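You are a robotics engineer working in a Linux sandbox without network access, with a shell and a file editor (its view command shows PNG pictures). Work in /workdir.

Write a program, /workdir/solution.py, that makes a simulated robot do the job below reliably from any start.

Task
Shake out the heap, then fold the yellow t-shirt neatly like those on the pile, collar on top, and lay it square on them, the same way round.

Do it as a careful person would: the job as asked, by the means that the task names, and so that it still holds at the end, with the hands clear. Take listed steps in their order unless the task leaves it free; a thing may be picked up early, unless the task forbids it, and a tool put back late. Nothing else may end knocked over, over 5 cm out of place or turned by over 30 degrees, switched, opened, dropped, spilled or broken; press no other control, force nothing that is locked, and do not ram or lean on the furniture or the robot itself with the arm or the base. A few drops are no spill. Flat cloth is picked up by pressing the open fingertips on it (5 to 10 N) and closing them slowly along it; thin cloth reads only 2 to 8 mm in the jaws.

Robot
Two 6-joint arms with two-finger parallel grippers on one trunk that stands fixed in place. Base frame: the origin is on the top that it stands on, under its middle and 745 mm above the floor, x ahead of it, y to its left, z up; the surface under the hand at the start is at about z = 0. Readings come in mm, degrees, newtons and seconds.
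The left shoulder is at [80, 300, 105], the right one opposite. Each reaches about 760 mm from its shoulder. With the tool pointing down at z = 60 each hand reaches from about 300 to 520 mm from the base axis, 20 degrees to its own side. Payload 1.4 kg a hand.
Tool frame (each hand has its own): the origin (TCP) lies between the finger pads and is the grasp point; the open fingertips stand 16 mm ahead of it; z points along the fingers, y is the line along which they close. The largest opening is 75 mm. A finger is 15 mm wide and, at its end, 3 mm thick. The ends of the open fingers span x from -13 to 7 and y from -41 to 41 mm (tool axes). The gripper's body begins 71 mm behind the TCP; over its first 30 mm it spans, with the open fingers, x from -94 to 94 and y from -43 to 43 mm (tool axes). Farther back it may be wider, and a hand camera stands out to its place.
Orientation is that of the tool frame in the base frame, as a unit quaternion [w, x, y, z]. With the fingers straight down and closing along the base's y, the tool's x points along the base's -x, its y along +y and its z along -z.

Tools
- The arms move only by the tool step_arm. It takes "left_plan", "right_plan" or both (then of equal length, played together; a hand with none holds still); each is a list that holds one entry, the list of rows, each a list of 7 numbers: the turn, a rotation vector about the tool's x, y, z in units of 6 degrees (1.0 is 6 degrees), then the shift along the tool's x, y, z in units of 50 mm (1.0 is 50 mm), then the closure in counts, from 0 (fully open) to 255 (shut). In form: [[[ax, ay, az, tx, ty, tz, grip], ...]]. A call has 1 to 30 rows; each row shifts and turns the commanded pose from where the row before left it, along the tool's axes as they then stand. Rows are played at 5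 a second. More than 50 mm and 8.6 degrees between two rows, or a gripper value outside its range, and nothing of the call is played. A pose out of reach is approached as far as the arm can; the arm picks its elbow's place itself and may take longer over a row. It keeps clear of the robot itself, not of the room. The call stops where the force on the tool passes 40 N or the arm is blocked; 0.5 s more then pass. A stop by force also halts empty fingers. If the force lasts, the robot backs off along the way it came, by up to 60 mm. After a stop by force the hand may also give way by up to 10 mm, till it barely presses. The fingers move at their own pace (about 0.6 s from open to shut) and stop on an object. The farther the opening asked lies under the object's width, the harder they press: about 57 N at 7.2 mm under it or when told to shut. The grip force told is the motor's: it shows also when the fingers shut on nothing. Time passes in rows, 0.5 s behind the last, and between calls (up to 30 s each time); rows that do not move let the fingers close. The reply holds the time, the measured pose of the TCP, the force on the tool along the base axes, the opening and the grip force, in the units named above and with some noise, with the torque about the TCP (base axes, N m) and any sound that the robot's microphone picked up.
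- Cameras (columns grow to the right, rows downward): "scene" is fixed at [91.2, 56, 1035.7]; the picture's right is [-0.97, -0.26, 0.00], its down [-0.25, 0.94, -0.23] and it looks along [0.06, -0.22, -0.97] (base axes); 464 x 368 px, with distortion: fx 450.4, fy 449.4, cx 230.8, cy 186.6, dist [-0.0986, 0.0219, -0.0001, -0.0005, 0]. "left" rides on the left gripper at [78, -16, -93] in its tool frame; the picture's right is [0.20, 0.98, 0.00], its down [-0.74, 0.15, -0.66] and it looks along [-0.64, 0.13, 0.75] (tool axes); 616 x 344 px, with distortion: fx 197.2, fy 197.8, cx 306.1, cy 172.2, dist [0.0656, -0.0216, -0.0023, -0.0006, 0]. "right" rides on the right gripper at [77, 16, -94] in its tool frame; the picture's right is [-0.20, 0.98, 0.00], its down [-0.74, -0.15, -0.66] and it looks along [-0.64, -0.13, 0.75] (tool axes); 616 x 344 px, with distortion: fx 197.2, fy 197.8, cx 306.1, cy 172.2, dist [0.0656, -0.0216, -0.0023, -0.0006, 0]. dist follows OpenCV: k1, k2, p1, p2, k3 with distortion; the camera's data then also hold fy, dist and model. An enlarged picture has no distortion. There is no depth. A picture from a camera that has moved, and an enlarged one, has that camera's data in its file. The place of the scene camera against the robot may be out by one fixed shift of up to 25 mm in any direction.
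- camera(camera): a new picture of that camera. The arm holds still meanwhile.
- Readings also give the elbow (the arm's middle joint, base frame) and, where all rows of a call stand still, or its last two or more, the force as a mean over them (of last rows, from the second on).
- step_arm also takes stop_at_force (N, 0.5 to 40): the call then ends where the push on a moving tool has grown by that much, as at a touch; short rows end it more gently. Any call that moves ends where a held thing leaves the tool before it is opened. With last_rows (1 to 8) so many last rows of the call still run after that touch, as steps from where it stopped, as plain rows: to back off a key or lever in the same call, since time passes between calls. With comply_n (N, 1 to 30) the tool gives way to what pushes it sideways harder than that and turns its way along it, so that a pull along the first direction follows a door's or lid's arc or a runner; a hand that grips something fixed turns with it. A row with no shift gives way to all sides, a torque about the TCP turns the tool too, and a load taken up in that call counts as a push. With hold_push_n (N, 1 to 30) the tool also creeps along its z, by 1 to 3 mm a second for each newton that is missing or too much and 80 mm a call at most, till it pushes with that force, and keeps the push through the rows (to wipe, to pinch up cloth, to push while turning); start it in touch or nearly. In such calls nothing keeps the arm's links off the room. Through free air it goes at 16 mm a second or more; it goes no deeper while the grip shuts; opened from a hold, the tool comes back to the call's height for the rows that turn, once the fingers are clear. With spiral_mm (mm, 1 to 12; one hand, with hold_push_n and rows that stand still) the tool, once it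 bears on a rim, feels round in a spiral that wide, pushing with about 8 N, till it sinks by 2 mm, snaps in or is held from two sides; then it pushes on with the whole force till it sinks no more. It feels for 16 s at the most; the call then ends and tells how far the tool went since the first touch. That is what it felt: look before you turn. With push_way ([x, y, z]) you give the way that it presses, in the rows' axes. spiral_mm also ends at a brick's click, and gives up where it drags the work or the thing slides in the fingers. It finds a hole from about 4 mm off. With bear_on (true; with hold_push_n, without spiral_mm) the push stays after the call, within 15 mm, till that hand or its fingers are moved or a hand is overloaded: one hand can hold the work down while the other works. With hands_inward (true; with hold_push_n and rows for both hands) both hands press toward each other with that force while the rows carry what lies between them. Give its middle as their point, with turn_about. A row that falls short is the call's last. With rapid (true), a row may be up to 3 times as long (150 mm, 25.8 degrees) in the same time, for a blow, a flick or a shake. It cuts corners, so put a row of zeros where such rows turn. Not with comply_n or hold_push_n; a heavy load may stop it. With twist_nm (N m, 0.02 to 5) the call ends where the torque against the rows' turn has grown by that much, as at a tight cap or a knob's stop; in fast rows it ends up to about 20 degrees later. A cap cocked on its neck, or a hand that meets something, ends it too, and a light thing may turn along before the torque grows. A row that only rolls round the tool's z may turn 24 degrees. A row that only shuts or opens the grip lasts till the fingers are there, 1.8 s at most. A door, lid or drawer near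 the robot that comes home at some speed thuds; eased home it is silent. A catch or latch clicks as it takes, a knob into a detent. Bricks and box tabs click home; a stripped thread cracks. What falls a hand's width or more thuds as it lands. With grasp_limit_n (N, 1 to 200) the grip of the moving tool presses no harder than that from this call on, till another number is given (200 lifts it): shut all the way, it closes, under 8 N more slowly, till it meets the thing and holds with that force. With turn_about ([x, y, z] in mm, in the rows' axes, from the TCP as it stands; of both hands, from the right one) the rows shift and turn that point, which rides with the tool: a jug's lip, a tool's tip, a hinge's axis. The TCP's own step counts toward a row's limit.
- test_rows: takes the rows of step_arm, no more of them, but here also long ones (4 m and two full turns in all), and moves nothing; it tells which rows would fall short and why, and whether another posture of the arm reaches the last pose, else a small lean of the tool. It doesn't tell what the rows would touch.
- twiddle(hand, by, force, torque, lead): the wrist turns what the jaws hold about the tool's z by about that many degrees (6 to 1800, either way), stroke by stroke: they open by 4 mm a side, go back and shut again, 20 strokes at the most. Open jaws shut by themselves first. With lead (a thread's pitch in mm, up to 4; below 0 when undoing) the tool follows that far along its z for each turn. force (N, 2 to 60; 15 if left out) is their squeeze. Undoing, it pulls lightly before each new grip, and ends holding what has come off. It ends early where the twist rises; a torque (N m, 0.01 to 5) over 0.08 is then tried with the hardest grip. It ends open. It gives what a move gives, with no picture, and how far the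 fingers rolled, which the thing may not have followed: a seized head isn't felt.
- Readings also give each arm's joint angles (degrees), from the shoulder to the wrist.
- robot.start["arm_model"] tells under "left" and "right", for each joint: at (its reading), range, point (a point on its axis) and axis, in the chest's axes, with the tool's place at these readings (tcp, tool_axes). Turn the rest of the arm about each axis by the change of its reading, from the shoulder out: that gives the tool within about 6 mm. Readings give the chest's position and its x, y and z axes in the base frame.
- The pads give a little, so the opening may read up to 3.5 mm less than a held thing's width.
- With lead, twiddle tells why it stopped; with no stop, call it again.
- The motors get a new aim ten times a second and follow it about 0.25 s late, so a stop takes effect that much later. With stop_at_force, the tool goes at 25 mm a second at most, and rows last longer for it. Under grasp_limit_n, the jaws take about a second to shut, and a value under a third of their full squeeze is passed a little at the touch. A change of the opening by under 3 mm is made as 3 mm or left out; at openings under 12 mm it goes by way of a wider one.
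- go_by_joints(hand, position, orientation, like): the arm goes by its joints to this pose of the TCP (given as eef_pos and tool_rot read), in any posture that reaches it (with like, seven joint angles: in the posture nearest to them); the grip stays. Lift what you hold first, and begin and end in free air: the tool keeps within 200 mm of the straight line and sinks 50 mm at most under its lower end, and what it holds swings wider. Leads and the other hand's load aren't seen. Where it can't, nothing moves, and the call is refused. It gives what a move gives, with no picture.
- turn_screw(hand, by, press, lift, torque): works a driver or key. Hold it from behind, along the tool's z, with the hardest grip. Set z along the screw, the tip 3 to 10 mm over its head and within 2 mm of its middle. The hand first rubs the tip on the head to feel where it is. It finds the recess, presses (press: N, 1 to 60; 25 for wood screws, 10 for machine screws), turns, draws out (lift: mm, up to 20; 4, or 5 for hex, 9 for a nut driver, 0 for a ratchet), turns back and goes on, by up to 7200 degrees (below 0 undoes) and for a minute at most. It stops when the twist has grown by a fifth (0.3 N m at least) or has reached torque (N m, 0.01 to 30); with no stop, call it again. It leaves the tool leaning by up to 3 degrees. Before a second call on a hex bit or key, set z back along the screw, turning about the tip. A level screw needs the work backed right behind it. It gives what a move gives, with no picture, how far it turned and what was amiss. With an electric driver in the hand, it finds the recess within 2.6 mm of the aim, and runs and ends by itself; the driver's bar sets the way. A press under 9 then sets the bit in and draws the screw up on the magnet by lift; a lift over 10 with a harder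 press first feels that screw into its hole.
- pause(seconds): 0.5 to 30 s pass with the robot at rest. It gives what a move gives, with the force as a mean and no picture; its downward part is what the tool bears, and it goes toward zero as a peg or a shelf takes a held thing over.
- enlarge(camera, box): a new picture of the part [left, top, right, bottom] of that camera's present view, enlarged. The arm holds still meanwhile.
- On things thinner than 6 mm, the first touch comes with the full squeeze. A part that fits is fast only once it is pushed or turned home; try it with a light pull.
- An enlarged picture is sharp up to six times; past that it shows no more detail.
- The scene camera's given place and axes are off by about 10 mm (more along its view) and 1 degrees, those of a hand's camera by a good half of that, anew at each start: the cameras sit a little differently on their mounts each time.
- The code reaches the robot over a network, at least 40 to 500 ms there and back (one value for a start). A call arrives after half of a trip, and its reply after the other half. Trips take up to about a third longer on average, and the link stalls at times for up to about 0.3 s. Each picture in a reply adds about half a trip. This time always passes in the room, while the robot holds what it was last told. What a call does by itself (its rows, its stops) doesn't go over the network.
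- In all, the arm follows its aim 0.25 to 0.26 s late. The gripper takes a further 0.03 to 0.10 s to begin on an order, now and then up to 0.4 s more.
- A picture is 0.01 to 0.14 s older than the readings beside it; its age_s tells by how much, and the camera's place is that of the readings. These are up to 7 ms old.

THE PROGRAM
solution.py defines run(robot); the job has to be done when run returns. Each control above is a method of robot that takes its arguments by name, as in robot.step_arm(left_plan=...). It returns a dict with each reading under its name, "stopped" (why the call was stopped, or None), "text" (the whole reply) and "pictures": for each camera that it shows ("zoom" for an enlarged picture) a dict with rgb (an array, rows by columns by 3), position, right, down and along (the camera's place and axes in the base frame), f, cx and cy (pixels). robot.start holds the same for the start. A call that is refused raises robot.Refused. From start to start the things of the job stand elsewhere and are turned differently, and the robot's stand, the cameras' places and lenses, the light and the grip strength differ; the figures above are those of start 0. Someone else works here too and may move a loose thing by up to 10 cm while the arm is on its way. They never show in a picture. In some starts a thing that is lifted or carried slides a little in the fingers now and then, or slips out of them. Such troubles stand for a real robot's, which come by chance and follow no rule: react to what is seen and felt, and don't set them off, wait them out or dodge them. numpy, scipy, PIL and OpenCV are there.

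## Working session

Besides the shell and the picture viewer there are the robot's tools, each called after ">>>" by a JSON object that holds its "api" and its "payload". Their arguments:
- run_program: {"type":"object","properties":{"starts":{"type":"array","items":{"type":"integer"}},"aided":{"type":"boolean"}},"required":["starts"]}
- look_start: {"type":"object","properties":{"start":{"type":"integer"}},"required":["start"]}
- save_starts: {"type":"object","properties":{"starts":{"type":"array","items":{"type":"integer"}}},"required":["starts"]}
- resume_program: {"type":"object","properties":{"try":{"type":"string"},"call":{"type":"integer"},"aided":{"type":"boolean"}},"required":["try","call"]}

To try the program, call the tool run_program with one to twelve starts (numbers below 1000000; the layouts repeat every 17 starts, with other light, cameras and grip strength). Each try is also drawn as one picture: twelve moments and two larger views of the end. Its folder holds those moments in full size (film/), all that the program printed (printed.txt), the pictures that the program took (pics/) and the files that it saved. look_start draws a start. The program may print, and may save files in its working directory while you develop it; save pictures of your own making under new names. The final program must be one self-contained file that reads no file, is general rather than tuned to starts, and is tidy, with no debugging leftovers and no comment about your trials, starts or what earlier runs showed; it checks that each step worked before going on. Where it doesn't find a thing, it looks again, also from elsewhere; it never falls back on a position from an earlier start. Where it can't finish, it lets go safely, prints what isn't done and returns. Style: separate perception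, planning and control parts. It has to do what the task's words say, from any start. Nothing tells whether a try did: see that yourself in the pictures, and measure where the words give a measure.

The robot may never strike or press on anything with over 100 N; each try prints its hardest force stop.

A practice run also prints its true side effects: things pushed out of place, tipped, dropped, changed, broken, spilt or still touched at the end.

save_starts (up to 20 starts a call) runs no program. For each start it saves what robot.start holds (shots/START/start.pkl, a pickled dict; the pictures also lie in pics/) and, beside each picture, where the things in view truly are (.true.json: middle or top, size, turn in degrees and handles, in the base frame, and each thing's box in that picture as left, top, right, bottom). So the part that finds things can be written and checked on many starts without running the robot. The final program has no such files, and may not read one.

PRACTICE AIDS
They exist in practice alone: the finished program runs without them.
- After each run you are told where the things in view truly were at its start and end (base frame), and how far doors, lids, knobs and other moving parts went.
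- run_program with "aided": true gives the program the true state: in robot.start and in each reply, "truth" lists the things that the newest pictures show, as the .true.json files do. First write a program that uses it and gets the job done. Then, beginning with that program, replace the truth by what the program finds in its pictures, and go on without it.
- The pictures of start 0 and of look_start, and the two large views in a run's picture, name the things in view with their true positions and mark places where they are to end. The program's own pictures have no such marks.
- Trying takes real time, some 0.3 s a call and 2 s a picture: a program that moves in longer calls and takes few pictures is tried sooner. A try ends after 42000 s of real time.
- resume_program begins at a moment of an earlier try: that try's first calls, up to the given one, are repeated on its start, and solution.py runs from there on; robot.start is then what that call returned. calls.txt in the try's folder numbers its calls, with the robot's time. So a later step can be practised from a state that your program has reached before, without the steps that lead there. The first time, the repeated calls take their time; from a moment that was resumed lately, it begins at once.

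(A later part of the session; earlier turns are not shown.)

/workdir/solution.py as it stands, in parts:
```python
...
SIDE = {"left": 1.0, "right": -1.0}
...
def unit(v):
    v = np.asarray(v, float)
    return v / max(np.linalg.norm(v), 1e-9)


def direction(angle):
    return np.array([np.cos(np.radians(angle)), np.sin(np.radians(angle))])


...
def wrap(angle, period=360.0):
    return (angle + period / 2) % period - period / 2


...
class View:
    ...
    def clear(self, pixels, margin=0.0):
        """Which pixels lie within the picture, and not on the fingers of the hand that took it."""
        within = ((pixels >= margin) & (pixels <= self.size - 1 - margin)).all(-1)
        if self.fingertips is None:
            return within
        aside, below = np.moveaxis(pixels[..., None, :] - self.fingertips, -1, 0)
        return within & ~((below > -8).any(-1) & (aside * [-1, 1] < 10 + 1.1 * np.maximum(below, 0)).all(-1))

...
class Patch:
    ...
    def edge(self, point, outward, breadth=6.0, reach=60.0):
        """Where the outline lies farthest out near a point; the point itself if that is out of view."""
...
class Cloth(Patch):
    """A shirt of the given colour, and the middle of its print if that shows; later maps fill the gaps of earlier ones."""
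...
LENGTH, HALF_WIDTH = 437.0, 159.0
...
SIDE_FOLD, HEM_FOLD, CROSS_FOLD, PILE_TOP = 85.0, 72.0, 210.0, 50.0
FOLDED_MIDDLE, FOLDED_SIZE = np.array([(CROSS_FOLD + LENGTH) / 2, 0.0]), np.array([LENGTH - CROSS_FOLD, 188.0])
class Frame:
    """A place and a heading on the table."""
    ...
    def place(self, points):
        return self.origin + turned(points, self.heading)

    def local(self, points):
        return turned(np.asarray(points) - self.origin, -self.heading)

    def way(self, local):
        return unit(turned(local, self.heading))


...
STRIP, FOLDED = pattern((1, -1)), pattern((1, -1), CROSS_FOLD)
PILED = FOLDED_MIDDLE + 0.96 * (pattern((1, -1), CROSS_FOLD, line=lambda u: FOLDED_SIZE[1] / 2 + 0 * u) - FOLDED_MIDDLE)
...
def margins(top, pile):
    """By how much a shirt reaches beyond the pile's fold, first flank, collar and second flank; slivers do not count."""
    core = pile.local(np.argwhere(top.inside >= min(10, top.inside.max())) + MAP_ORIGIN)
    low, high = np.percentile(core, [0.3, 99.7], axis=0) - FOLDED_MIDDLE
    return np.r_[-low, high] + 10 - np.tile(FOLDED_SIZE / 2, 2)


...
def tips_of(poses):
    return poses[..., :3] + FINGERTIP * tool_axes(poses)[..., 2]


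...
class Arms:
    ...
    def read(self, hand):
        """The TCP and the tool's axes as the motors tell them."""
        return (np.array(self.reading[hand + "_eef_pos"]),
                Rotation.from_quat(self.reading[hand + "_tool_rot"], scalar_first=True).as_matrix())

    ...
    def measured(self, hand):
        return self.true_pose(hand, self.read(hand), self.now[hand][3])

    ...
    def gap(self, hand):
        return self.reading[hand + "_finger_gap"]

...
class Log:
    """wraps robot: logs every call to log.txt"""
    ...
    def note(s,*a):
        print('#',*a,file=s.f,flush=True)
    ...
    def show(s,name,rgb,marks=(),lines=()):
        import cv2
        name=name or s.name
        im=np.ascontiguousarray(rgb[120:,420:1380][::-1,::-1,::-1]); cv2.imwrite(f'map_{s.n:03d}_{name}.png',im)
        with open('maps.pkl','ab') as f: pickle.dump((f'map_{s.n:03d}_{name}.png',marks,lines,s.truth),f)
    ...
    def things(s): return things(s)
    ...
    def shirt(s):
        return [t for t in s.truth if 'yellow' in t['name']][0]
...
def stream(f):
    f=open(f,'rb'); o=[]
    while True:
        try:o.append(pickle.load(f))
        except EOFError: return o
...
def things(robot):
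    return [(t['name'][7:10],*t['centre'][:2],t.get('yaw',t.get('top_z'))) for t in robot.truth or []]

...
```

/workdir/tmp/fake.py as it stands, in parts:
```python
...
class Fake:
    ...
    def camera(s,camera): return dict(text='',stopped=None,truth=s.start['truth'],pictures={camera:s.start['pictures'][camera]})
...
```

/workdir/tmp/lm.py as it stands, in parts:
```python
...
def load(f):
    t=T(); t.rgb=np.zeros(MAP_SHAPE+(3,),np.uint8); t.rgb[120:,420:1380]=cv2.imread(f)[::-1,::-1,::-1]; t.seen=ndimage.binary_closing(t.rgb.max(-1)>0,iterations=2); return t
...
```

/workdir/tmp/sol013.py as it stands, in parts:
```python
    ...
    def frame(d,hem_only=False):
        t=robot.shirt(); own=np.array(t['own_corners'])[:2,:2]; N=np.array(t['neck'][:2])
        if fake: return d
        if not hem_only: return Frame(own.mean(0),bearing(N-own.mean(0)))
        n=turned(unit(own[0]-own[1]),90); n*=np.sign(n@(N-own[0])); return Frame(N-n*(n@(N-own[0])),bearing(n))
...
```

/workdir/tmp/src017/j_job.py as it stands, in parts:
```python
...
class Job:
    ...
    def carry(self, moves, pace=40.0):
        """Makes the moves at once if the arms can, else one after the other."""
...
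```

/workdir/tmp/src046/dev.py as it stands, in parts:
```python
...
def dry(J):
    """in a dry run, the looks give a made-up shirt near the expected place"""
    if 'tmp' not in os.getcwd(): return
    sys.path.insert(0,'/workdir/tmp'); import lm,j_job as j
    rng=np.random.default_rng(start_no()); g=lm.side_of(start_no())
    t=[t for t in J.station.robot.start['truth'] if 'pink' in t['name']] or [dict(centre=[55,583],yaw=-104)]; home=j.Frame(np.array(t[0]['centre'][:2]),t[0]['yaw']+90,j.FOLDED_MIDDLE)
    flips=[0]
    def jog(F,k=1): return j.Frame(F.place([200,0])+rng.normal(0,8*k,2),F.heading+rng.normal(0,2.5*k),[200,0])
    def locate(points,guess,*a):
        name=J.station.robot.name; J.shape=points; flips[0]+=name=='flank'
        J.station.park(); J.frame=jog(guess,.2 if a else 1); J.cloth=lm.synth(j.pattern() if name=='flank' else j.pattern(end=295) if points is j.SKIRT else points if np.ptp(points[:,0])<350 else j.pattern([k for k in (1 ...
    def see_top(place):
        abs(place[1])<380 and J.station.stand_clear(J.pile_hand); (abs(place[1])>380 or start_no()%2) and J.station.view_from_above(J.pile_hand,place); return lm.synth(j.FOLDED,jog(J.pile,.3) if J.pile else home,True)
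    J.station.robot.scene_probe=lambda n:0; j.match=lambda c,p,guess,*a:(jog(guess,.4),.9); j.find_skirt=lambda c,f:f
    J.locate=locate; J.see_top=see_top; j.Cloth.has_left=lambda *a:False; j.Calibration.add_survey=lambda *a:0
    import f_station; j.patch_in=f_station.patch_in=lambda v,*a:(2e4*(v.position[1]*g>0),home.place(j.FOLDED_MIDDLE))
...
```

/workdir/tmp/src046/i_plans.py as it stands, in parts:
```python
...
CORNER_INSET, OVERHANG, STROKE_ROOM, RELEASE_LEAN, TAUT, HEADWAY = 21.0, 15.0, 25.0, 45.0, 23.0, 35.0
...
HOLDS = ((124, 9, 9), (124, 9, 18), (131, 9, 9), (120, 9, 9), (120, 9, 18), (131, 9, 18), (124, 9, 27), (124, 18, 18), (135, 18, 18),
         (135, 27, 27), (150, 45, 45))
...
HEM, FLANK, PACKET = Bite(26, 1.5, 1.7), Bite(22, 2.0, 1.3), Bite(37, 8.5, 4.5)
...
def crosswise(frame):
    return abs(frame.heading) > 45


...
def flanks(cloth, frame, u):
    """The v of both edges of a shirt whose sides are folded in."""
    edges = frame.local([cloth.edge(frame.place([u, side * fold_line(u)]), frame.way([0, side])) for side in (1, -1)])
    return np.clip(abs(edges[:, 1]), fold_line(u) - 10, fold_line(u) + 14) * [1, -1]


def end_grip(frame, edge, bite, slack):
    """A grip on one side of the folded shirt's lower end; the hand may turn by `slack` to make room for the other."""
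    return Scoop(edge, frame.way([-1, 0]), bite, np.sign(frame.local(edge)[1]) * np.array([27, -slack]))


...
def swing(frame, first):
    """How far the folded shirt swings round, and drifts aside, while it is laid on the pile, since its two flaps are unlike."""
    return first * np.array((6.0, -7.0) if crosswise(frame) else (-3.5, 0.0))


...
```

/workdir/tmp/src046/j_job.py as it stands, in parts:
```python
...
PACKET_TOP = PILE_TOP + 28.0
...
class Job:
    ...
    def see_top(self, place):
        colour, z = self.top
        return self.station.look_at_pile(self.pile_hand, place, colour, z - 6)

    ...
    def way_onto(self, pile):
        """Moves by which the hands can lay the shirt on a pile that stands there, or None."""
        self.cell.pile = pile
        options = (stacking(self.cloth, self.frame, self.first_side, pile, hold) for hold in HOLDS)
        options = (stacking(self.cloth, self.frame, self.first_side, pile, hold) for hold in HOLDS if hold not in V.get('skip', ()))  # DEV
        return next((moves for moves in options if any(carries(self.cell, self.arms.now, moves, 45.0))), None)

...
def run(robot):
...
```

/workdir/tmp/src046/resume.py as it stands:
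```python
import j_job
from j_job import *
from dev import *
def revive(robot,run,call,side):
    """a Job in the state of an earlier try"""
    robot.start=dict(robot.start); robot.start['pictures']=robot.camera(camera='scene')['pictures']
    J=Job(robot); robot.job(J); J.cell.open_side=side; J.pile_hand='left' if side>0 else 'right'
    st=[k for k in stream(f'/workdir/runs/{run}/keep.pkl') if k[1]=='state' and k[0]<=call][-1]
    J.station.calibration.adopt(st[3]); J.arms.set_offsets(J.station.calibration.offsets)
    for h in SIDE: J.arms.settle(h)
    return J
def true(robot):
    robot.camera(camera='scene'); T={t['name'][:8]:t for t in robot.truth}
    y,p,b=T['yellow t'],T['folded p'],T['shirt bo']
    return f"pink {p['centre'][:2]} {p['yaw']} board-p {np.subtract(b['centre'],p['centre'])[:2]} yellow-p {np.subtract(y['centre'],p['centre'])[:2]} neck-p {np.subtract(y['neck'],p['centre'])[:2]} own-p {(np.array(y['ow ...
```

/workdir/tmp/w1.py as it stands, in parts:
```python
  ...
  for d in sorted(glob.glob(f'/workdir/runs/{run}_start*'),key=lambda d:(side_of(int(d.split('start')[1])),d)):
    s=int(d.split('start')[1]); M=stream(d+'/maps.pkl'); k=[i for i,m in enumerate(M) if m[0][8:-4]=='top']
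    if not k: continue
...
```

```bash
cd /workdir/src; sed -n 1,344p c_reach.py
```

```text
from g_shirt import *
# =============================================================================
# Planning: the arms' reach and paths
# =============================================================================
# A pose is (x, y, z, spin, lean_x, lean_y): the tool points down, is spun about the
# vertical, and is then leant so that the fingers point towards (lean_x, lean_y).

UPPER_ARM, FOREARM, FOREARM_OFFSET, WRIST_LINK = 264.0, 245.0, 60.0, 74.0
TOOL_LENGTH, TOOL_OFFSET, FINGERTIP = 166.3, 44.0, 16.0
# Openings: fingers that are SHUT are not meant to hold anything, those at 0 are.
OPEN, SHUT, EMPTY_GAP = 75.0, -1.0, 0.4
SHOULDER_HEIGHT, SHOULDER_OFFSET = 105.0, 20.0
JOINT_LIMITS = np.array([[-140.0, -60.0, 0.0, -85.5, -78.0, -115.0], [140.0, 115.0, 170.0, 85.5, 78.0, 115.0]])
UP = np.array([0.0, 0.0, 1.0, 0.0, 0.0, 0.0])
LEAN_STEP = 6.0
LEANS = np.stack(np.meshgrid(*[np.arange(-120.0, 121.0, LEAN_STEP)] * 2, indexing="ij"), -1)


def foot(hand):
    return np.array([60.0, 300.0 * SIDE[hand]])


def pose(xy, z, spin, tilt=0.0):
    """A pose whose fingers close along a level line, tilted about that line."""
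    return np.array([xy[0], xy[1], z, spin, *(tilt * direction(spin))])


def tool_axes(poses):
    poses = np.asarray(poses, float)
    flat = poses.reshape(-1, 6)
    spin = np.radians(flat[:, 3])
    down = np.zeros((len(flat), 3, 3))
    down[:, 0, 0], down[:, 1, 0] = -np.cos(spin), -np.sin(spin)
    down[:, 0, 1], down[:, 1, 1] = -np.sin(spin), np.cos(spin)
    down[:, 2, 2] = -1.0
    lean = Rotation.from_rotvec(np.c_[flat[:, 5], -flat[:, 4], np.zeros(len(flat))], degrees=True)
    return (lean.as_matrix() @ down).reshape(poses.shape[:-1] + (3, 3))


def on_tips(poses):
    """The poses moved back so that the fingertips, not the TCP, are at their points."""
    poses = np.array(poses, float)
    axes = tool_axes(poses)
    poses[..., :3] -= FINGERTIP * axes[..., 2]
    poses[..., 2] += 5.5 * abs(axes[..., 2, 0])
    return poses


def tips_of(poses):
    return poses[..., :3] + FINGERTIP * tool_axes(poses)[..., 2]


def stroked(poses, shift, cant):
    """The poses with their fingertips shifted along the line of closing, and canted farther that way."""
    line, poses = direction(poses[..., 3] + 90).T, poses.copy()
    poses[..., :2] += (shift - FINGERTIP * np.radians(cant)) * line
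    poses[..., 4:] += cant * line
    return poses


def obliquity(skew):
    """How much longer a stroke has to be that is turned by that angle."""
    return 1 / np.maximum(abs(np.cos(np.radians(skew))), 0.75)


def pose_from_axes(position, axes, near_spin):
    lean = unit(axes[:2, 2]) * np.degrees(np.arccos(np.clip(-axes[2, 2], -1, 1)))
    down = Rotation.from_rotvec([-lean[1], lean[0], 0.0], degrees=True).as_matrix() @ axes
    return np.array([*position, near_spin + wrap(bearing(-down[:2, 0]) - near_spin), *lean])


def dot(a, b):
    return np.einsum("...i,...i", a, b)


def arm_plane(swing):
    """The level directions along and across the arm, and a function for the directions in its plane."""
    out = np.stack([np.cos(swing), np.sin(swing), np.zeros_like(swing)], -1)
    across = np.stack([-out[..., 1], out[..., 0], out[..., 2]], -1)
    return out, across, lambda angle: np.sin(angle)[..., None] * out + np.cos(angle)[..., None] * UP[:3]


def joint_angles(hand, tcp, axes):
    """Inverse kinematics: the six joint angles in radians, and the room left to full stretch and to the arm's axis."""
    x, y, z = axes[..., 0], axes[..., 1], axes[..., 2]
    rel = tcp - TOOL_OFFSET * x - TOOL_LENGTH * z - [*foot(hand), SHOULDER_HEIGHT]
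    swing = np.arctan2(rel[..., 1], rel[..., 0])
    out, across, ray = arm_plane(swing)
    pitch = np.arctan2(-z[..., 2], dot(z, out))
    radius = np.hypot(rel[..., 0], rel[..., 1])
    r, h = radius - SHOULDER_OFFSET - WRIST_LINK * np.cos(pitch), rel[..., 2] + WRIST_LINK * np.sin(pitch)
    span, fore = np.hypot(r, h), np.hypot(FOREARM, FOREARM_OFFSET)
    bend = np.arccos(np.clip((span**2 - UPPER_ARM**2 - fore**2) / (2 * UPPER_ARM * fore), -1, 1))
    shoulder = np.arctan2(r, h) - np.arctan2(fore * np.sin(bend), UPPER_ARM + fore * np.cos(bend))
    elbow = bend + np.arctan2(FOREARM_OFFSET, FOREARM)
    back = ray(pitch)
    angles = [swing, shoulder, elbow, pitch - shoulder - elbow + np.pi / 2, np.arcsin(np.clip(dot(z, across), -1, 1)),
              np.arctan2(dot(y, back), -dot(x, back))]
    return np.stack(angles, -1), np.minimum((UPPER_ARM + fore - 5 - span) / 2, (radius - 70) / 4)


def linkage(hand, angles):
    """Forward kinematics: the TCP, the tool's axes, and the centres of balls that cover the arm."""
    swing, shoulder, elbow, nod, yaw, roll = np.moveaxis(angles, -1, 0)
    out, across, ray = arm_plane(swing)
    base = np.array([*foot(hand), SHOULDER_HEIGHT])
    joint = base + SHOULDER_OFFSET * out + UPPER_ARM * ray(shoulder)
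    along, ahead, back = ray(shoulder + elbow), ray(shoulder + elbow + nod), ray(shoulder + elbow + nod - np.pi / 2)
    bar = joint + FOREARM_OFFSET * ray(shoulder + elbow - np.pi / 2)
    wrist = bar + FOREARM * along + WRIST_LINK * ahead
    yaw, roll = yaw[..., None], roll[..., None]
    z, aside = np.cos(yaw) * ahead + np.sin(yaw) * across, np.cos(yaw) * across - np.sin(yaw) * ahead
    x, y = np.sin(roll) * aside - np.cos(roll) * back, np.cos(roll) * aside + np.sin(roll) * back
    tcp = wrist + TOOL_OFFSET * x + TOOL_LENGTH * z
    balls = [joint, bar + 54 * along, bar + 140 * along, bar + FOREARM * along, wrist + 65 * back, wrist,
             tcp - TOOL_OFFSET * x - 100 * z, tcp + 78 * x - 16 * SIDE[hand] * y - 93 * z, tcp - 20 * x - 45 * z,
             (base + joint) / 2]
    return tcp, np.stack([x, y, z], -1), np.stack(balls, -2)


def offset_tool(hand, tcp, axes, offsets):
    """Where the tool is when each joint is turned on by its offset."""
    angles = joint_angles(hand, tcp, axes)[0]
    moved, turned_axes, _ = linkage(hand, angles + offsets)
    return tcp + moved - linkage(hand, angles)[0], turned_axes


BALL_RADII = np.array([57.0, 50.0, 42.0, 48.0, 44.0, 40.0, 58.0, 30.0, 38.0, 48.0])
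ARM_GAP = 22.0
HAND_BALLS, HAND_RADII, CAMERA_BALL = slice(6, 9), np.array([60.0, 30.0, 55.0]), 7


def resample(path, ticks):
    return np.stack([np.interp(ticks, np.arange(len(path)), column) for column in path.T], 1)


class Cell:
    """The space that the arms keep to: off the wall ahead, the mast, and the wall and shelf at the sides."""
    FRONT, BACK, FLANK = 630.0, -170.0, 425.0
    EAVES, HEADROOM = 188.0, np.array([400.0, 377.0, 370.0, 364.0, 356.0, 356.0, 340.0, 372.0, 360.0, 400.0])

    def __init__(self):
        self.open_side, self.pile = 0.0, None
        self.offsets = {hand: np.zeros(6) for hand in SIDE}

    def clearance(self, hand, balls):
        x, y, z = balls[..., 0], balls[..., 1], balls[..., 2]
        aside = np.where(y * self.open_side > 0, 0.0, abs(y)) + BALL_RADII
        room = np.minimum.reduce([
            self.FRONT - x - BALL_RADII, x - BALL_RADII - self.BACK, self.FLANK - aside,
            np.maximum(self.EAVES - aside, self.HEADROOM - z), np.hypot(x, y) - BALL_RADII - 35.0, z - BALL_RADII + 8.0])
        if self.pile:
            beside = np.maximum(abs(self.pile.local(balls[..., :2]) - FOLDED_MIDDLE) - FOLDED_SIZE / 2, 0)
            room = np.minimum(room, np.hypot(np.linalg.norm(beside, axis=-1), np.maximum(z - PILE_TOP, 0)) - BALL_RADII + 4.0)
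        grip = balls[..., HAND_BALLS, :]
        x, y, z = grip[..., 0], grip[..., 1], grip[..., 2]
        base = np.array([*foot(hand), 105.0])
        upper = balls[..., :1, :] - base
        share = np.clip(((grip - base) * upper).sum(-1) / (upper**2).sum(-1), 0, 1)
        beyond_plate = np.maximum(abs(np.stack([x, abs(y), z], -1) - [60.0, 300.0, 0.0]) - [36.0, 100.0, 20.0], 0)
        own = np.minimum.reduce([
            np.linalg.norm(grip - base - share[..., None] * upper, axis=-1) - 72.0,
            np.hypot(np.hypot(x - 60.0, abs(y) - 300.0), np.maximum(z - 105.0, 0)) - 76.0,
            np.linalg.norm(beyond_plate, axis=-1) - 38.0,
            np.hypot(np.maximum(np.hypot(x, y) - 55.0, 0), np.maximum(z - 30.0, 0)) - 35.0]) - HAND_RADII
        return np.minimum(room.min(-1), own.min(-1))

    def strain(self, hand, poses, other=None):
        """0 where a pose is comfortable, 1 at the edge of what is allowed, and more beyond it."""
        angles, room = joint_angles(hand, poses[..., :3], tool_axes(poses))
        motors = np.degrees(angles - self.offsets[hand])
        room = np.minimum(room, np.minimum(motors - JOINT_LIMITS[0], JOINT_LIMITS[1] - motors).min(-1))
        balls = linkage(hand, angles)[2]
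        gap = self.clearance(hand, balls)
        if other is not None:
            centres, radii = other
            square = ((balls**2).sum(-1)[..., None] + (centres**2).sum(-1)[..., None, :]
                      - 2 * balls @ np.swapaxes(centres, -1, -2))
            between = np.sqrt(np.maximum(square, 0)) - BALL_RADII[:, None] - radii
            gap = np.minimum(gap, between.min((-1, -2)) - ARM_GAP)
        return np.maximum(np.maximum(1 - room / 5.0, 1 - gap / 10.0), 0.0)

    @staticmethod
    def obstacle(hand, poses):
        return linkage(hand, joint_angles(hand, poses[..., :3], tool_axes(poses))[0])[2], BALL_RADII

    def choices(self, hand, tip, spin, slack=(0, 0), cants=(0.0,), lean=(0.0, 0.0), stroke=(0.0, 0.0)):
        """Poses with the fingertips at a point that can also make a stroke along the line of closing.

        Gives pairs of poses, before and after that, and their costs, cheapest first. A cant raises one of the fingers.
        """
        heading = bearing(tip[:2] - foot(hand))
        spins, tilt, cant = np.reshape(np.meshgrid(spin + np.arange(min(slack), max(slack) + 1, 9), range(-52, 49, 4), cants), (3, -1))
        leans = tilt * direction(spins) + cant * direction(spins + 90)
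        poses = on_tips(np.c_[np.tile(tip, (len(spins), 1)), spins, leans.T])
        pairs = np.stack([poses, stroked(poses, stroke[0] * obliquity(spins - spin)[:, None], stroke[1]) - 4 * UP], 1)
        strain = self.strain(hand, pairs).max(1)
        cost = (4 * strain**2 + 1.5 * np.minimum(self.strain(hand, pairs[:, 1] + 70 * UP), 1) + ((spins - spin) / 27)**2
                + ((poses[:, 4:] - lean)**2).sum(1) / 40**2 + ((spins - heading) / 110)**2)
        order = [k for k in np.argsort(cost) if strain[k] < 0.85 and abs(spins[k] - heading) < 160]
        return pairs[order], cost[order]

    def gaps(self, lefts, rights):
        """The gap between the arms for each pose of the left hand with each pose of the right one."""
        others = self.obstacle("right", rights)[0].reshape(-1, 3)
        return np.array([(cdist(balls, others).reshape(len(balls), len(rights), -1) - BALL_RADII[:, None, None] - BALL_RADII)
                         .min((0, 2)) for balls in self.obstacle("left", lefts)[0]])

    def matches(self, choices, now):
        """Ways to pick one pose for each hand with the arms clear of each other, as (cost, poses), cheapest first."""
        both = {hand: choices.get(hand, (np.tile(now[hand], (1, 2, 1)), np.zeros(1))) for hand in SIDE}
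        (lefts, left_cost), (rights, right_cost) = both.values()
        if not len(lefts) or not len(rights):
            return []
        gap = np.minimum(*(self.gaps(lefts[:, k], rights[:, k]) for k in (0, 1)))
        cost = np.where(gap > ARM_GAP + 3, left_cost[:, None] + right_cost + np.maximum(2.5 - gap / 20, 0), np.inf)
        best = zip(*np.unravel_index(np.argsort(cost, axis=None)[:40], cost.shape))
        return [(cost[i, j], {hand: both[hand][0][k, 0] for hand, k in zip(SIDE, (i, j)) if hand in choices})
                for i, j in best if np.isfinite(cost[i, j])]

    def lean_path(self, hand, path, firm, other):
        """Leans the tool along a path as little as is needed; `firm` marks poses to be kept as they are."""
        if self.strain(hand, path, other).max() < 0.7:
            return path
        shape = LEANS.shape[:2]
        effort = (LEANS**2).sum(-1) / 900.0
        steps = [(i, j) for i in (-1, 0, 1) for j in (-1, 0, 1)]
        pinned = np.flatnonzero(firm)
        total, trace = np.zeros(shape), []
        for k, p in enumerate(path):
            trial = np.broadcast_to(p, shape + (6,)).copy()
            trial[..., 4:] += LEANS
            usable = abs(LEANS).max(-1) <= LEAN_STEP * abs(pinned - k).min()
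            usable &= (np.linalg.norm(trial[..., 4:], axis=-1) < 112) & (trial[..., 4:] @ unit(p[:2] - foot(hand)) > -45)
            usable |= effort == 0
            strain = self.strain(hand, trial[usable], (other[0][k], other[1]))
            cost = np.full(shape, 1e9)
            cost[usable] = effort[usable] + 10 * strain**2 + 300 * np.maximum(strain - 0.8, 0)
            padded = np.pad(total, 1, constant_values=1e12)
            options = np.stack([padded[1 + i:1 + i + shape[0], 1 + j:1 + j + shape[1]] + 1.0 * (i * i + j * j)
                                for i, j in steps])
            trace.append(options.argmin(0))
            total = cost + options.min(0)
        node, leans = np.unravel_index(total.argmin(), shape), []
        for came in trace[::-1]:
            leans.append(LEANS[node])
            node = tuple(np.add(node, steps[came[node]]))
        rough, smooth = path.copy(), path.copy()
        rough[:, 4:] += leans[::-1]
        smooth[:, 4:] += ndimage.gaussian_filter1d(np.array(leans[::-1]), 1.2, axis=0, mode="nearest")
        fine = (self.strain(hand, smooth, other) < np.maximum(self.strain(hand, rough, other), 0.8)) & ~firm
        return np.where(fine[:, None], smooth, rough)

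    def worst_strain(self, now, paths):
        """The highest strain on the paths, not counting a strain that they start with and ease."""
        worst = 0.0
        for hand, path in paths.items():
            strain = self.strain(hand, path, self.obstacle(OTHER[hand], paths.get(OTHER[hand], now[OTHER[hand]])))
            eased = np.flatnonzero(strain <= 0.9)
            worst = max(worst, strain[eased[0] if len(eased) else -1:].max(), 2 * (strain.max() - max(strain[0], 0.5)))
        return worst

    def plan(self, now, keys, firm_keys=(), step=16.0):
        """Fine paths through each moving hand's key poses, where the keys lie on them, and their worst strain."""
        keys = {hand: np.vstack([now[hand], *way]) for hand, way in keys.items()}
        counts = np.ceil(np.maximum(spacing(keys, step, step / 2), 1e-3))
        marks = np.r_[0, np.cumsum(counts)].astype(int)
        ticks = np.arange(marks[-1] + 1)
        firm = np.isin(ticks, [0, *marks[1:][list(firm_keys)]])
        paths = {hand: np.tile(now[hand], (len(ticks), 1)) for hand in SIDE}
        for hand, way in keys.items():
            paths[hand] = resample(way, np.interp(ticks, marks, np.arange(len(marks))))
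        order = sorted(keys, key=lambda hand: SIDE[hand] * self.open_side)
        for hand in order:
            other = paths[OTHER[hand]]
            first_of_two = len(order) == 2 and hand == order[0]
            obstacle = (other[:, None, :3], np.array([55.0])) if first_of_two else self.obstacle(OTHER[hand], other)
            paths[hand] = self.lean_path(hand, paths[hand], firm, obstacle)
        if len(order) == 2 and self.worst_strain(now, paths) > 1.0:
            for hand in order:
                paths[hand] = self.lean_path(hand, paths[hand], firm, self.obstacle(OTHER[hand], paths[OTHER[hand]]))
        paths = {hand: paths[hand] for hand in keys}
        return paths, marks, self.worst_strain(now, paths)

    def caution(self, now, paths):
        """For each step of the paths, 0 where the arms are far apart, rising to 1 where they pass closely."""
        left, right = (self.obstacle(hand, paths.get(hand, now[hand][None]))[0] for hand in SIDE)
        gap = (np.linalg.norm(left[:, :, None] - right[:, None], axis=-1) - BALL_RADII[:, None] - BALL_RADII).min((1, 2))
        return np.interp(np.minimum(gap[1:], gap[:-1]), [ARM_GAP + 10, ARM_GAP + 45], [1, 0])

    def rows(self, now, keys, firm_keys, pace, turn_pace):
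        """Clear paths with one pose a row, or None. `pace` is in mm a row: one value, or one for each key."""
        for step in (16.0, 7.0):
            paths, marks, strain = self.plan(now, keys, firm_keys, step)
            if strain <= 1.0:
                break
        else:
            return None
        least = self.caution(now, paths) * spacing(paths, 32.0, 10.0)
        for slowing in (1.0, 0.6, 0.35):
            ticks = [0.0]
            for first, last, speed in zip(marks, marks[1:], np.broadcast_to(pace, len(marks) - 1)):
                part = {hand: path[first:last + 1] for hand, path in paths.items()}
                length = np.r_[0, np.cumsum(np.maximum(spacing(part, speed, turn_pace), least[first:last]) + 1e-9)] / slowing
                ticks += list(first + np.interp(np.linspace(0, length[-1], max(int(length[-1] + 0.95), 1) + 1)[1:],
                                                length, np.arange(len(length))))
            coarse = {hand: resample(path, ticks) for hand, path in paths.items()}
            between = {hand: resample(path, np.arange(0, len(path) - 0.9, 0.25)) for hand, path in coarse.items()}
            if self.worst_strain(now, between) <= 1.1:
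                return coarse
        return paths

    def hop(self, now, targets, height, detour):
        """Paths up, across and down; a detour bends them towards the table's middle, or if below 0 round the arm's foot."""
        keys = {}
        for hand, target in targets.items():
            first, last = (p + max(height - p[2], 0.0) * UP for p in (now[hand], target))
            middle = (first + last) / 2
            via = [420.0, 130.0 * SIDE[hand]] if detour > 0 else foot(hand) + 330 * unit(middle[:2] - foot(hand))
            middle[:2] += abs(detour) * (via - middle[:2])
            keys[hand] = [first, middle, last, target]
        fresh = [k for k in range(4) if k == 3 or (detour or k != 1) and any(
            abs(way[k] - (way[3] if k else now[hand])).max() > 1 for hand, way in keys.items())]
        return self.rows(now, {hand: [way[k] for k in fresh] for hand, way in keys.items()}, [-1], 85.0, 20.0)

    def route(self, now, targets, height):
        """Legs that bring empty hands to their targets, together or one after the other, or None."""
        for share, detour in ((1.0, 0.0), (0.7, 0.0), (1.0, 1.0), (0.7, 0.7), (1.0, -1.0), (0.0, 0.0), (0.0, 0.7)):
            paths = self.hop(now, targets, share * height, detour)
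            if paths is not None:
                return [paths]
        for hand in targets if len(targets) == 2 else ():
            first = self.route(now, {hand: targets[hand]}, height)
            second = first and self.route({**now, hand: targets[hand]}, {OTHER[hand]: targets[OTHER[hand]]}, height)
            if second:
                return first + second
        return None


def spacing(paths, pace, turn_pace):
    """How many rows each step of these simultaneous paths takes."""
    steps = np.array([np.diff(path, axis=0) for path in paths.values()])
    return np.maximum(np.linalg.norm(steps[..., :3], axis=-1) / pace,
                      np.linalg.norm(steps[..., 3:], axis=-1) / turn_pace).max(0)
```

```bash
cd /workdir/src; cat > t1exp.py <<'E'
"""T1 experiments from a resumed moment"""
import sys; sys.path.insert(0,'/workdir/tmp')
import i_plans, j_job, h_moves, lm
from resume import *
E={}
def frame_of(line,shape):
    a,b=shape-shape.mean(0),line-line.mean(0); ang=np.degrees(np.arctan2((a[:,0]*b[:,1]-a[:,1]*b[:,0]).sum(),(a*b).sum())); return Frame(line.mean(0),ang,shape.mean(0))
def state(run,call):
    d=f'/workdir/runs/{run}'; M=[m for m in stream(d+'/maps.pkl') if int(m[0][4:7])<=call]; last=lambda n:[m for m in M if m[0][8:-4]==n][-1]
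    h=last('half'); return Cloth([lm.load(d+'/'+h[0])]),frame_of(h[2][1],FOLDED),frame_of(last('pile')[2][1],PILED)
def stacking(cloth, frame, first, pile, hold):
    span, *slacks = hold
    middle = flanks(cloth, frame, CROSS_FOLD + 25).mean()
    places = first * (span / 2 * np.array([1, -1]) + E.get('bias',-3 if crosswise(frame) else 3))
    fold = frame.local([cloth.edge(frame.place([CROSS_FOLD, middle + v]), frame.way([-1, 0])) for v in places])[:, 0].mean()
    held = fold + PACKET.depth
    drop, end = LENGTH - held, held + (CROSS_FOLD - fold) / 2 - 7
    skew, drift = E.get('swing',swing(frame, first))
    aim = Frame(pile.place([end, -drift]), pile.heading - skew)
    turn = wrap(aim.heading + 180 - frame.heading)
    top = PILE_TOP + drop + HEADWAY
    lift = [(*frame.place([held + ahead, middle]), z or top, 0) for ahead, z in E.get('lift',((8, 35), (55, 125), (80, 0)))]
    lay = [(*aim.place([ahead, 0]), PILE_TOP + z, turn)
           for ahead, z in E.get('lay',lambda drop:((drop + 30, drop + HEADWAY), (drop + 26, drop - 38), (0.63 * drop, 0.52 * drop), (50, 50), (0, 18)))(drop)]
    course = np.vstack([lift, np.linspace(lift[-1], lay[0], 5)[1:-1], lay])
    pull = np.array(E.get('taut',(0,TAUT)),float); pull=np.r_[pull,np.full(len(course)-len(pull),pull[-1])]
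    spreads = 1 + pull / span
    aside = np.pad(spreads * direction(frame.heading + course[:, 3] + 90), ((0, 2), (0, 0))).T
    return [(end_grip(frame, frame.place([fold, middle + v]), PACKET, slack), course + v * aside) for v, slack in zip(places, slacks)]
def where(robot,J,tag):
    robot.camera(camera='scene'); y=robot.shirt(); c=np.array(y['own_corners']+[y['neck']]); t={h:tips_of(J.arms.measured(h)) for h in SIDE}
    mid=(t['left']+t['right'])/2; a=unit((t['left']-t['right'])[:2]); R=np.array([[a[1],-a[0],0],[*a,0],[0,0,1]])
    print(tag,'tips z',mid[2].round(),'span',np.linalg.norm(t['left']-t['right']).round(),'apart',np.linalg.norm(c[0]-c[1]).round(),'h i A B N',((c-mid)@R.T).round().astype(int).tolist())
def experiment(robot,run,call,side,**kw):
    E.clear(); E.update(kw); robot=Log(robot); print(kw)
    try:
        J=revive(robot,run,call,side); J.cloth,J.frame,J.pile=state(run,call); J.shape,J.fit,J.first_side=FOLDED,.9,kw.get('first',-1.0); J.home=J.pile; J.cell.pile=J.pile
        for h in SIDE: J.arms.opening[h]=J.arms.gap(h)
        j_job.stacking=stacking
        if 'holds' in E: j_job.HOLDS=E['holds']
        play=J.arms.play
        def played(paths,*a,**k):
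            P=next(iter(paths.values()))
            if len(paths)==2 and all(map(J.arms.holds,SIDE)) and P[:,2].max()>200 and P[0,2]<40:
                paths=E.get('warp',lambda J,p:p)(J,paths); P=next(iter(paths.values()))
                print('gaps',[J.arms.gap(h) for h in SIDE],'rows',len(P)-1); robot.note('path',np.hstack([paths[h] for h in SIDE]).round())
                where(robot,J,'pinched'); at=0
                for cut in E.get('peek',()):
                    play({h:p[at:cut+1] for h,p in paths.items()}); at=cut; where(robot,J,f'row {cut}')
                    if E.get('pics'):
                        for h in SIDE: cv2.imwrite(f'row{cut:02d}_{h}.jpg',robot.camera(camera=h)['pictures'][h]['rgb'][...,::-1])
                paths={h:p[at:] for h,p in paths.items()}
            return play(paths,*a,**k)
        J.arms.play=played
        moves=J.way_onto(J.pile); print('span',np.linalg.norm(moves[0][0].point-moves[1][0].point).round())
        J.handler.carry([moves],J.cloth,E.get('pace',45.0)); J.top=(yellow,PACKET_TOP)
        def look(name):
            top=J.see_top(J.pile.place(FOLDED_MIDDLE)); robot.show(name,top.rgb,[],[top.outline,J.pile.place(PILED)])
            y=robot.shirt(); c=np.array(y['own_corners']+[y['neck']]); L=J.pile.local(c[:,:2]).round().astype(int)
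            print(name,'margins',margins(top,J.pile),'apart',L[0,1]-L[1,1],'h i A B N',L.tolist(),robot.things()); return top
        top=look('top')
        if 'after' in E: E['after'](J,top,look)
    except Exception: print(traceback.format_exc())
E
cd ../tmp; cat > exp.py <<'E'
# exp.py START 'kwargs' [extra source file]
import sys
s=int(sys.argv[1]); call={258:313,254:296,246:300,243:280}[s]; side=1 if s%17 in (3,4,6,7,9,10,14,16) else -1
extra=open(sys.argv[3]).read() if len(sys.argv)>3 else ''
open('/workdir/solution.py','w').write(f"import sys; sys.path.insert(0,'/workdir/src')\nfrom t1exp import *\n{extra}\ndef run(robot):\n    experiment(robot,'046_start{s}',{call},{side},{sys.argv[2]})\n")
print('046_start%d'%s,call)
E
python - <<'E'
import sys; sys.path.insert(0,'/workdir/src')
from t1exp import *
for s,call in ((258,313),(246,300)):
    c,f,p=state(f'046_start{s}',call); print(f.origin,f.heading,p.place(FOLDED_MIDDLE),p.heading,c.area)
    m=stacking(c,f,-1.0,p,HOLDS[0]); print(m[0][0].point,m[1][0].point); print(m[0][1])
E
grep -n "first_side" ../src/j_job.py | head -3
```

```text
[308.9 185.6] -92.01807048564937 [403.  127.6] 11.346214402523032 34010.0
[240.9 -63.1] [364.9 -67.4]
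[[ 240.7  -71.1   35.     0. ]
 [ 228.1 -117.7  125.     0. ]
 [ 227.2 -142.6  271.1    0. ]
 [ 289.6  -43.   271.1  -17.7]
 [ 358.3   54.4  271.1  -35.3]
 [ 432.2  147.9  271.1  -53. ]
 [ 509.8  235.9  271.1  -70.6]
 [ 506.   234.7  198.1  -70.6]
 [ 415.5  206.5  146.8  -70.6]
 [ 351.3  186.4  100.   -70.6]
 [ 303.6  171.5   68.   -70.6]]
[139.3 -14.2] -1.16948906733455 [ 403.2 -239.9] -171.65473910322564 31783.0
[392.5 -83.3] [395.   40.7]
[[ 400.5  -83.5   35.     0. ]
 [ 447.3  -96.5  125.     0. ]
 [ 472.3  -97.   267.5    0. ]
 [ 423.4 -153.6  267.5    1.5]
 [ 374.6 -210.1  267.5    3. ]
 [ 325.7 -266.6  267.5    4.5]
 [ 276.8 -323.1  267.5    6. ]
 [ 280.8 -322.7  194.5    6. ]
 [ 374.  -314.8  144.9    6. ]
 [ 438.7 -309.3  100.     6. ]
 [ 488.5 -305.1   68.     6. ]]
18:        self.top, self.surveys, self.first_side = (pink, PILE_TOP), [9, 7], 0.0
133:        moves = side_fold(self.cloth, self.frame, side, self.first_side)
146:        side = self.first_side = self.cell.open_side * (1 if self.cloth.flower is None else -1)
```

```bash
cd /workdir/tmp; python exp.py 258 'peek=(1,2,3,4,5,6,7,8,12,16,20,24),pics=1'
```

```text
046_start258 313
```

>>> {"api": "resume_program", "payload": {"try": "046_start258", "call": 313, "aided": true}}

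```text
start 258: the program ran to its end; ended at 485 s after 67 calls; force stops 0; side effects: shirt board was pushed out of place; picture: runs/047_start258/film.png
truly, at the start (base frame, mm): yellow t-shirt middle [270.0, 39.0, 28.0], its own corners (two of the hem, then the upper outer ends) [[205.0, 37.0, 2.0], [259.0, -38.0, 2.0], [296.0, -54.0, 1.0], [203.0, 104.0, 1.0]], the middle of its top edge [372.0, 50.0, 2.0], 20% lying open; folded pink t-shirt middle [94.0, 536.0, 39.0], turned -92.0 degrees; folded green t-shirt middle [104.0, 537.0, 18.0], turned -95.0 degrees; shirt board middle [100.0, 540.0, 4.0], turned -93.0 degrees
truly, at the end (base frame, mm): yellow t-shirt middle [393.0, 126.0, 67.0], its own corners (two of the hem, then the upper outer ends) [[478.0, 211.0, 57.0], [495.0, 85.0, 56.0], [398.0, 128.0, 62.0], [473.0, 126.0, 64.0]], the middle of its top edge [498.0, 130.0, 57.0], 26% lying open; folded pink t-shirt middle [401.0, 131.0, 39.0], turned -78.0 degrees; folded green t-shirt middle [411.0, 144.0, 18.0], turned -81.0 degrees; shirt board middle [404.0, 138.0, 4.0], turned -79.0 degrees
{'peek': (1, 2, 3, 4, 5, 6, 7, 8, 12, 16, 20, 24), 'pics': 1}
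span 124.0
gaps [5.9, 7.0] rows 34
pinched tips z 4.0 span 107.0 apart 48.0 h i A B N [[-142, 14, 11], [-153, -33, 11], [-58, 10, 18], [-108, -27, 1], [-149, -14, -2]]
row 1 tips z 12.0 span 103.0 apart 48.0 h i A B N [[-142, 12, 3], [-152, -34, 3], [-58, 9, 10], [-107, -27, -7], [-149, -16, -10]]
row 2 tips z 24.0 span 107.0 apart 47.0 h i A B N [[-140, 17, -10], [-151, -30, -9], [-55, 11, -2], [-107, -24, -19], [-148, -12, -22]]
row 3 tips z 36.0 span 107.0 apart 47.0 h i A B N [[-137, 22, -23], [-150, -24, -21], [-53, 13, -14], [-105, -20, -31], [-146, -6, -34]]
row 4 tips z 50.0 span 111.0 apart 46.0 h i A B N [[-131, 24, -37], [-145, -20, -36], [-47, 15, -28], [-100, -18, -45], [-141, -2, -48]]
row 5 tips z 63.0 span 114.0 apart 46.0 h i A B N [[-123, 25, -50], [-138, -19, -50], [-41, 14, -39], [-92, -18, -58], [-134, -2, -61]]
row 6 tips z 77.0 span 120.0 apart 45.0 h i A B N [[-112, 19, -64], [-126, -24, -66], [-32, 10, -48], [-79, -23, -72], [-121, -7, -75]]
row 7 tips z 92.0 span 124.0 apart 46.0 h i A B N [[-98, 15, -80], [-111, -29, -84], [-21, 7, -57], [-64, -29, -87], [-105, -13, -90]]
row 8 tips z 110.0 span 131.0 apart 45.0 h i A B N [[-79, 8, -100], [-91, -35, -106], [-10, 3, -64], [-43, -34, -102], [-85, -20, -108]]
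row 12 tips z 246.0 span 137.0 apart 109.0 h i A B N [[-8, 22, -177], [5, -85, -158], [-7, -9, -79], [30, -40, -128], [31, -43, -163]]
row 16 tips z 283.0 span 136.0 apart 112.0 h i A B N [[4, 22, -180], [25, -84, -152], [-3, -9, -78], [32, -42, -126], [43, -47, -156]]
row 20 tips z 282.0 span 127.0 apart 108.0 h i A B N [[-3, 35, -184], [12, -67, -151], [-23, -3, -74], [5, -40, -128], [15, -46, -154]]
row 24 tips z 280.0 span 122.0 apart 100.0 h i A B N [[-19, 38, -183], [-1, -55, -155], [-33, 3, -73], [-9, -33, -130], [-2, -39, -157]]
top margins [ -3.3   3.3 -14.3   1.4] apart 127 h i A B N [[413, 67], [405, -60], [319, 1], [392, -15], [417, -16]] [('t-s', 393.0, 126.0, 99.0), ('pin', 401.0, 131.0, -78.0), ('gre', 411.0, 144.0, -81.0), ('oar', 404.0, 138.0, -79.0)]
```

```bash
cd /workdir/runs/047_start258; grep -A36 "^# path" log.txt | cut -c1-150; python - <<'E'
import cv2,numpy as np
rows=[]
for h in ('left','right'):
    rows.append([cv2.resize(cv2.imread(f'row{k:02d}_{h}.jpg'),None,fx=.75,fy=.75) for k in (4,8,12,20)])
cv2.imwrite('/workdir/tmp/a.png',np.vstack([np.hstack(r) for r in rows]))
E
```

```text
# path [[ 238.  -67.   15.    7.   45.   -9.  359.  -68.   16.  -11.   -7.  -13.]
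 [ 238.  -70.   26.    7.   49.  -12.  359.  -71.   27.  -11.   -7.   -7.]
 [ 238.  -73.   39.    7.   51.  -14.  359.  -73.   40.  -11.   -7.    1.]
 [ 238.  -75.   50.    7.   51.  -14.  359.  -75.   51.  -11.   -8.    9.]
 [ 236.  -82.   63.    6.   51.  -13.  361.  -82.   64.  -10.   -9.   20.]
 [ 234.  -89.   76.    6.   51.  -12.  363.  -89.   77.  -10.   -9.   32.]
 [ 232.  -96.   89.    6.   51.  -12.  365.  -96.   90.  -10.   -6.   45.]
 [ 231. -104.  103.    6.   51.  -11.  367. -103.  104.   -9.   -1.   56.]
 [ 228. -112.  120.    5.   51.  -10.  369. -111.  121.   -9.    6.   67.]
 [ 225. -123.  140.    5.   51.  -10.  372. -122.  142.   -9.   15.   76.]
 [ 225. -130.  177.    4.   51.  -15.  372. -129.  178.   -8.   24.   83.]
 [ 225. -137.  214.    4.   51.  -20.  372. -135.  215.   -7.   32.   88.]
 [ 225. -143.  249.    3.   50.  -22.  373. -142.  250.   -6.   38.   92.]
 [ 225. -150.  286.    2.   50.  -20.  373. -148.  288.   -6.   41.   94.]
 [ 245. -116.  286.   -4.   50.  -18.  391. -130.  288.  -11.   43.   92.]
 [ 266.  -82.  286.  -11.   50.  -14.  409. -112.  288.  -16.   41.   94.]
 [ 287.  -48.  286.  -17.   48.  -11.  427.  -94.  288.  -22.   44.   93.]
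 [ 310.  -15.  286.  -24.   44.  -10.  443.  -75.  288.  -27.   42.   92.]
 [ 333.   18.  286.  -30.   44.  -10.  458.  -56.  288.  -32.   43.   90.]
 [ 356.   51.  286.  -37.   44.  -13.  474.  -37.  287.  -38.   45.   88.]
 [ 381.   83.  286.  -43.   43.  -16.  487.  -16.  287.  -43.   48.   86.]
 [ 405.  115.  286.  -50.   43.  -19.  500.    5.  287.  -49.   51.   82.]
 [ 430.  147.  285.  -57.   42.  -22.  513.   25.  287.  -54.   54.   78.]
 [ 456.  177.  285.  -63.   41.  -25.  525.   48.  287.  -58.   58.   72.]
 [ 483.  207.  285.  -70.   40.  -28.  537.   72.  287.  -62.   61.   67.]
 [ 509.  237.  285.  -76.   38.  -31.  548.   95.  286.  -65.   58.   63.]
 [ 507.  236.  248.  -77.   40.  -30.  546.   94.  250.  -65.   47.   58.]
 [ 504.  235.  211.  -77.   42.  -30.  544.   94.  213.  -65.   41.   52.]
 [ 474.  226.  194.  -78.   43.  -29.  514.   84.  195.  -64.   42.   52.]
 [ 443.  216.  177.  -79.   45.  -28.  483.   75.  178.  -63.   42.   53.]
 [ 413.  206.  159.  -79.   46.  -27.  453.   66.  160.  -61.   41.   54.]
 [ 380.  196.  135.  -80.   48.  -27.  421.   56.  136.  -60.   40.   50.]
 [ 348.  186.  112.  -81.   50.  -26.  389.   46.  112.  -58.   39.   47.]
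 [ 324.  178.   95.  -81.   51.  -25.  365.   39.   96.  -61.   38.   42.]
 [ 300.  171.   79.  -82.   52.  -25.  341.   32.   80.  -64.   36.   36.]]
12 camera real=195 t=None camera=scene TRUE own=[[286, -212, 15], [332, -224, 15], [292, -128, 22], [327, -179, 5]] neck=[313, -220, 2] open=0.2 top=5
13 step_arm real=212 t=454.4 left_plan=1 right_plan=1 | l [240.3, -61.5, 24.3] F=[0, -3, 0] gap=5.9 | r [351.6, -70.6, 31.5] F=[3, 3, 0] gap=6.7
```

View /workdir/tmp/a.png

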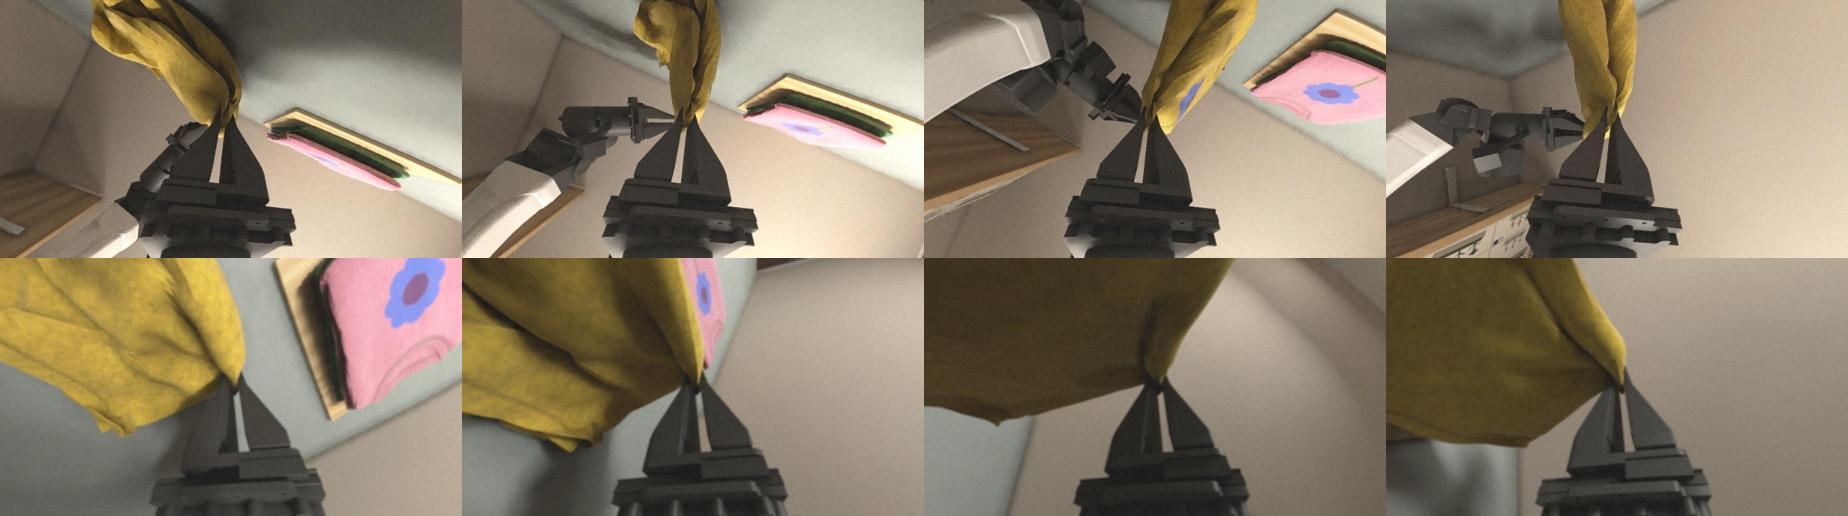

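```bash
cd /workdir/tmp; tail -3 ../runs/047_start258/log.txt | cut -c1-60; python exp.py 258 'peek=(13,),holds=((142,9,9),(142,9,18),(142,18,18))'
```

```text
65 camera real=555 t=None camera=scene TRUE own=[[478, 211, 
66 enlarge real=556 t=None camera=scene box=[130, 46, 275, 1
67 enlarge real=556 t=None camera=scene box=[130, 104, 275, 
046_start258 313
```

>>> {"api": "resume_program", "payload": {"try": "046_start258", "call": 313, "aided": true}}

```text
start 258: the program ran to its end; ended at 480 s after 30 calls; force stops 0; side effects: shirt board was pushed out of place; picture: runs/048_start258/film.png
truly, at the start (base frame, mm): yellow t-shirt middle [270.0, 39.0, 28.0], its own corners (two of the hem, then the upper outer ends) [[205.0, 37.0, 2.0], [259.0, -38.0, 2.0], [296.0, -54.0, 1.0], [203.0, 104.0, 1.0]], the middle of its top edge [372.0, 50.0, 2.0], 20% lying open; folded pink t-shirt middle [94.0, 536.0, 39.0], turned -92.0 degrees; folded green t-shirt middle [104.0, 537.0, 18.0], turned -95.0 degrees; shirt board middle [100.0, 540.0, 4.0], turned -93.0 degrees
truly, at the end (base frame, mm): yellow t-shirt middle [399.0, 138.0, 65.0], its own corners (two of the hem, then the upper outer ends) [[465.0, 204.0, 58.0], [513.0, 63.0, 60.0], [412.0, 146.0, 66.0], [475.0, 151.0, 67.0]], the middle of its top edge [500.0, 173.0, 51.0], 29% lying open; folded pink t-shirt middle [401.0, 131.0, 39.0], turned -78.0 degrees; folded green t-shirt middle [411.0, 144.0, 18.0], turned -81.0 degrees; shirt board middle [404.0, 138.0, 4.0], turned -79.0 degrees
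{'peek': (13,), 'holds': ((142, 9, 9), (142, 9, 18), (142, 18, 18))}
span 142.0
gaps [5.5, 3.7] rows 32
pinched tips z 2.0 span 128.0 apart 49.0 h i A B N [[-137, 2, 11], [-144, -47, 12], [-51, 2, 20], [-100, -38, 3], [-142, -29, 0]]
row 13 tips z 282.0 span 154.0 apart 125.0 h i A B N [[-16, 23, -172], [19, -96, -149], [-14, -4, -83], [24, -32, -133], [24, -28, -175]]
top margins [-7.   9.8  3.  20.5] apart 148 h i A B N [[399, 63], [419, -85], [336, 16], [399, 9], [428, 25]] [('t-s', 399.0, 138.0, 90.0), ('pin', 401.0, 131.0, -78.0), ('gre', 411.0, 144.0, -81.0), ('oar', 404.0, 138.0, -79.0)]
```

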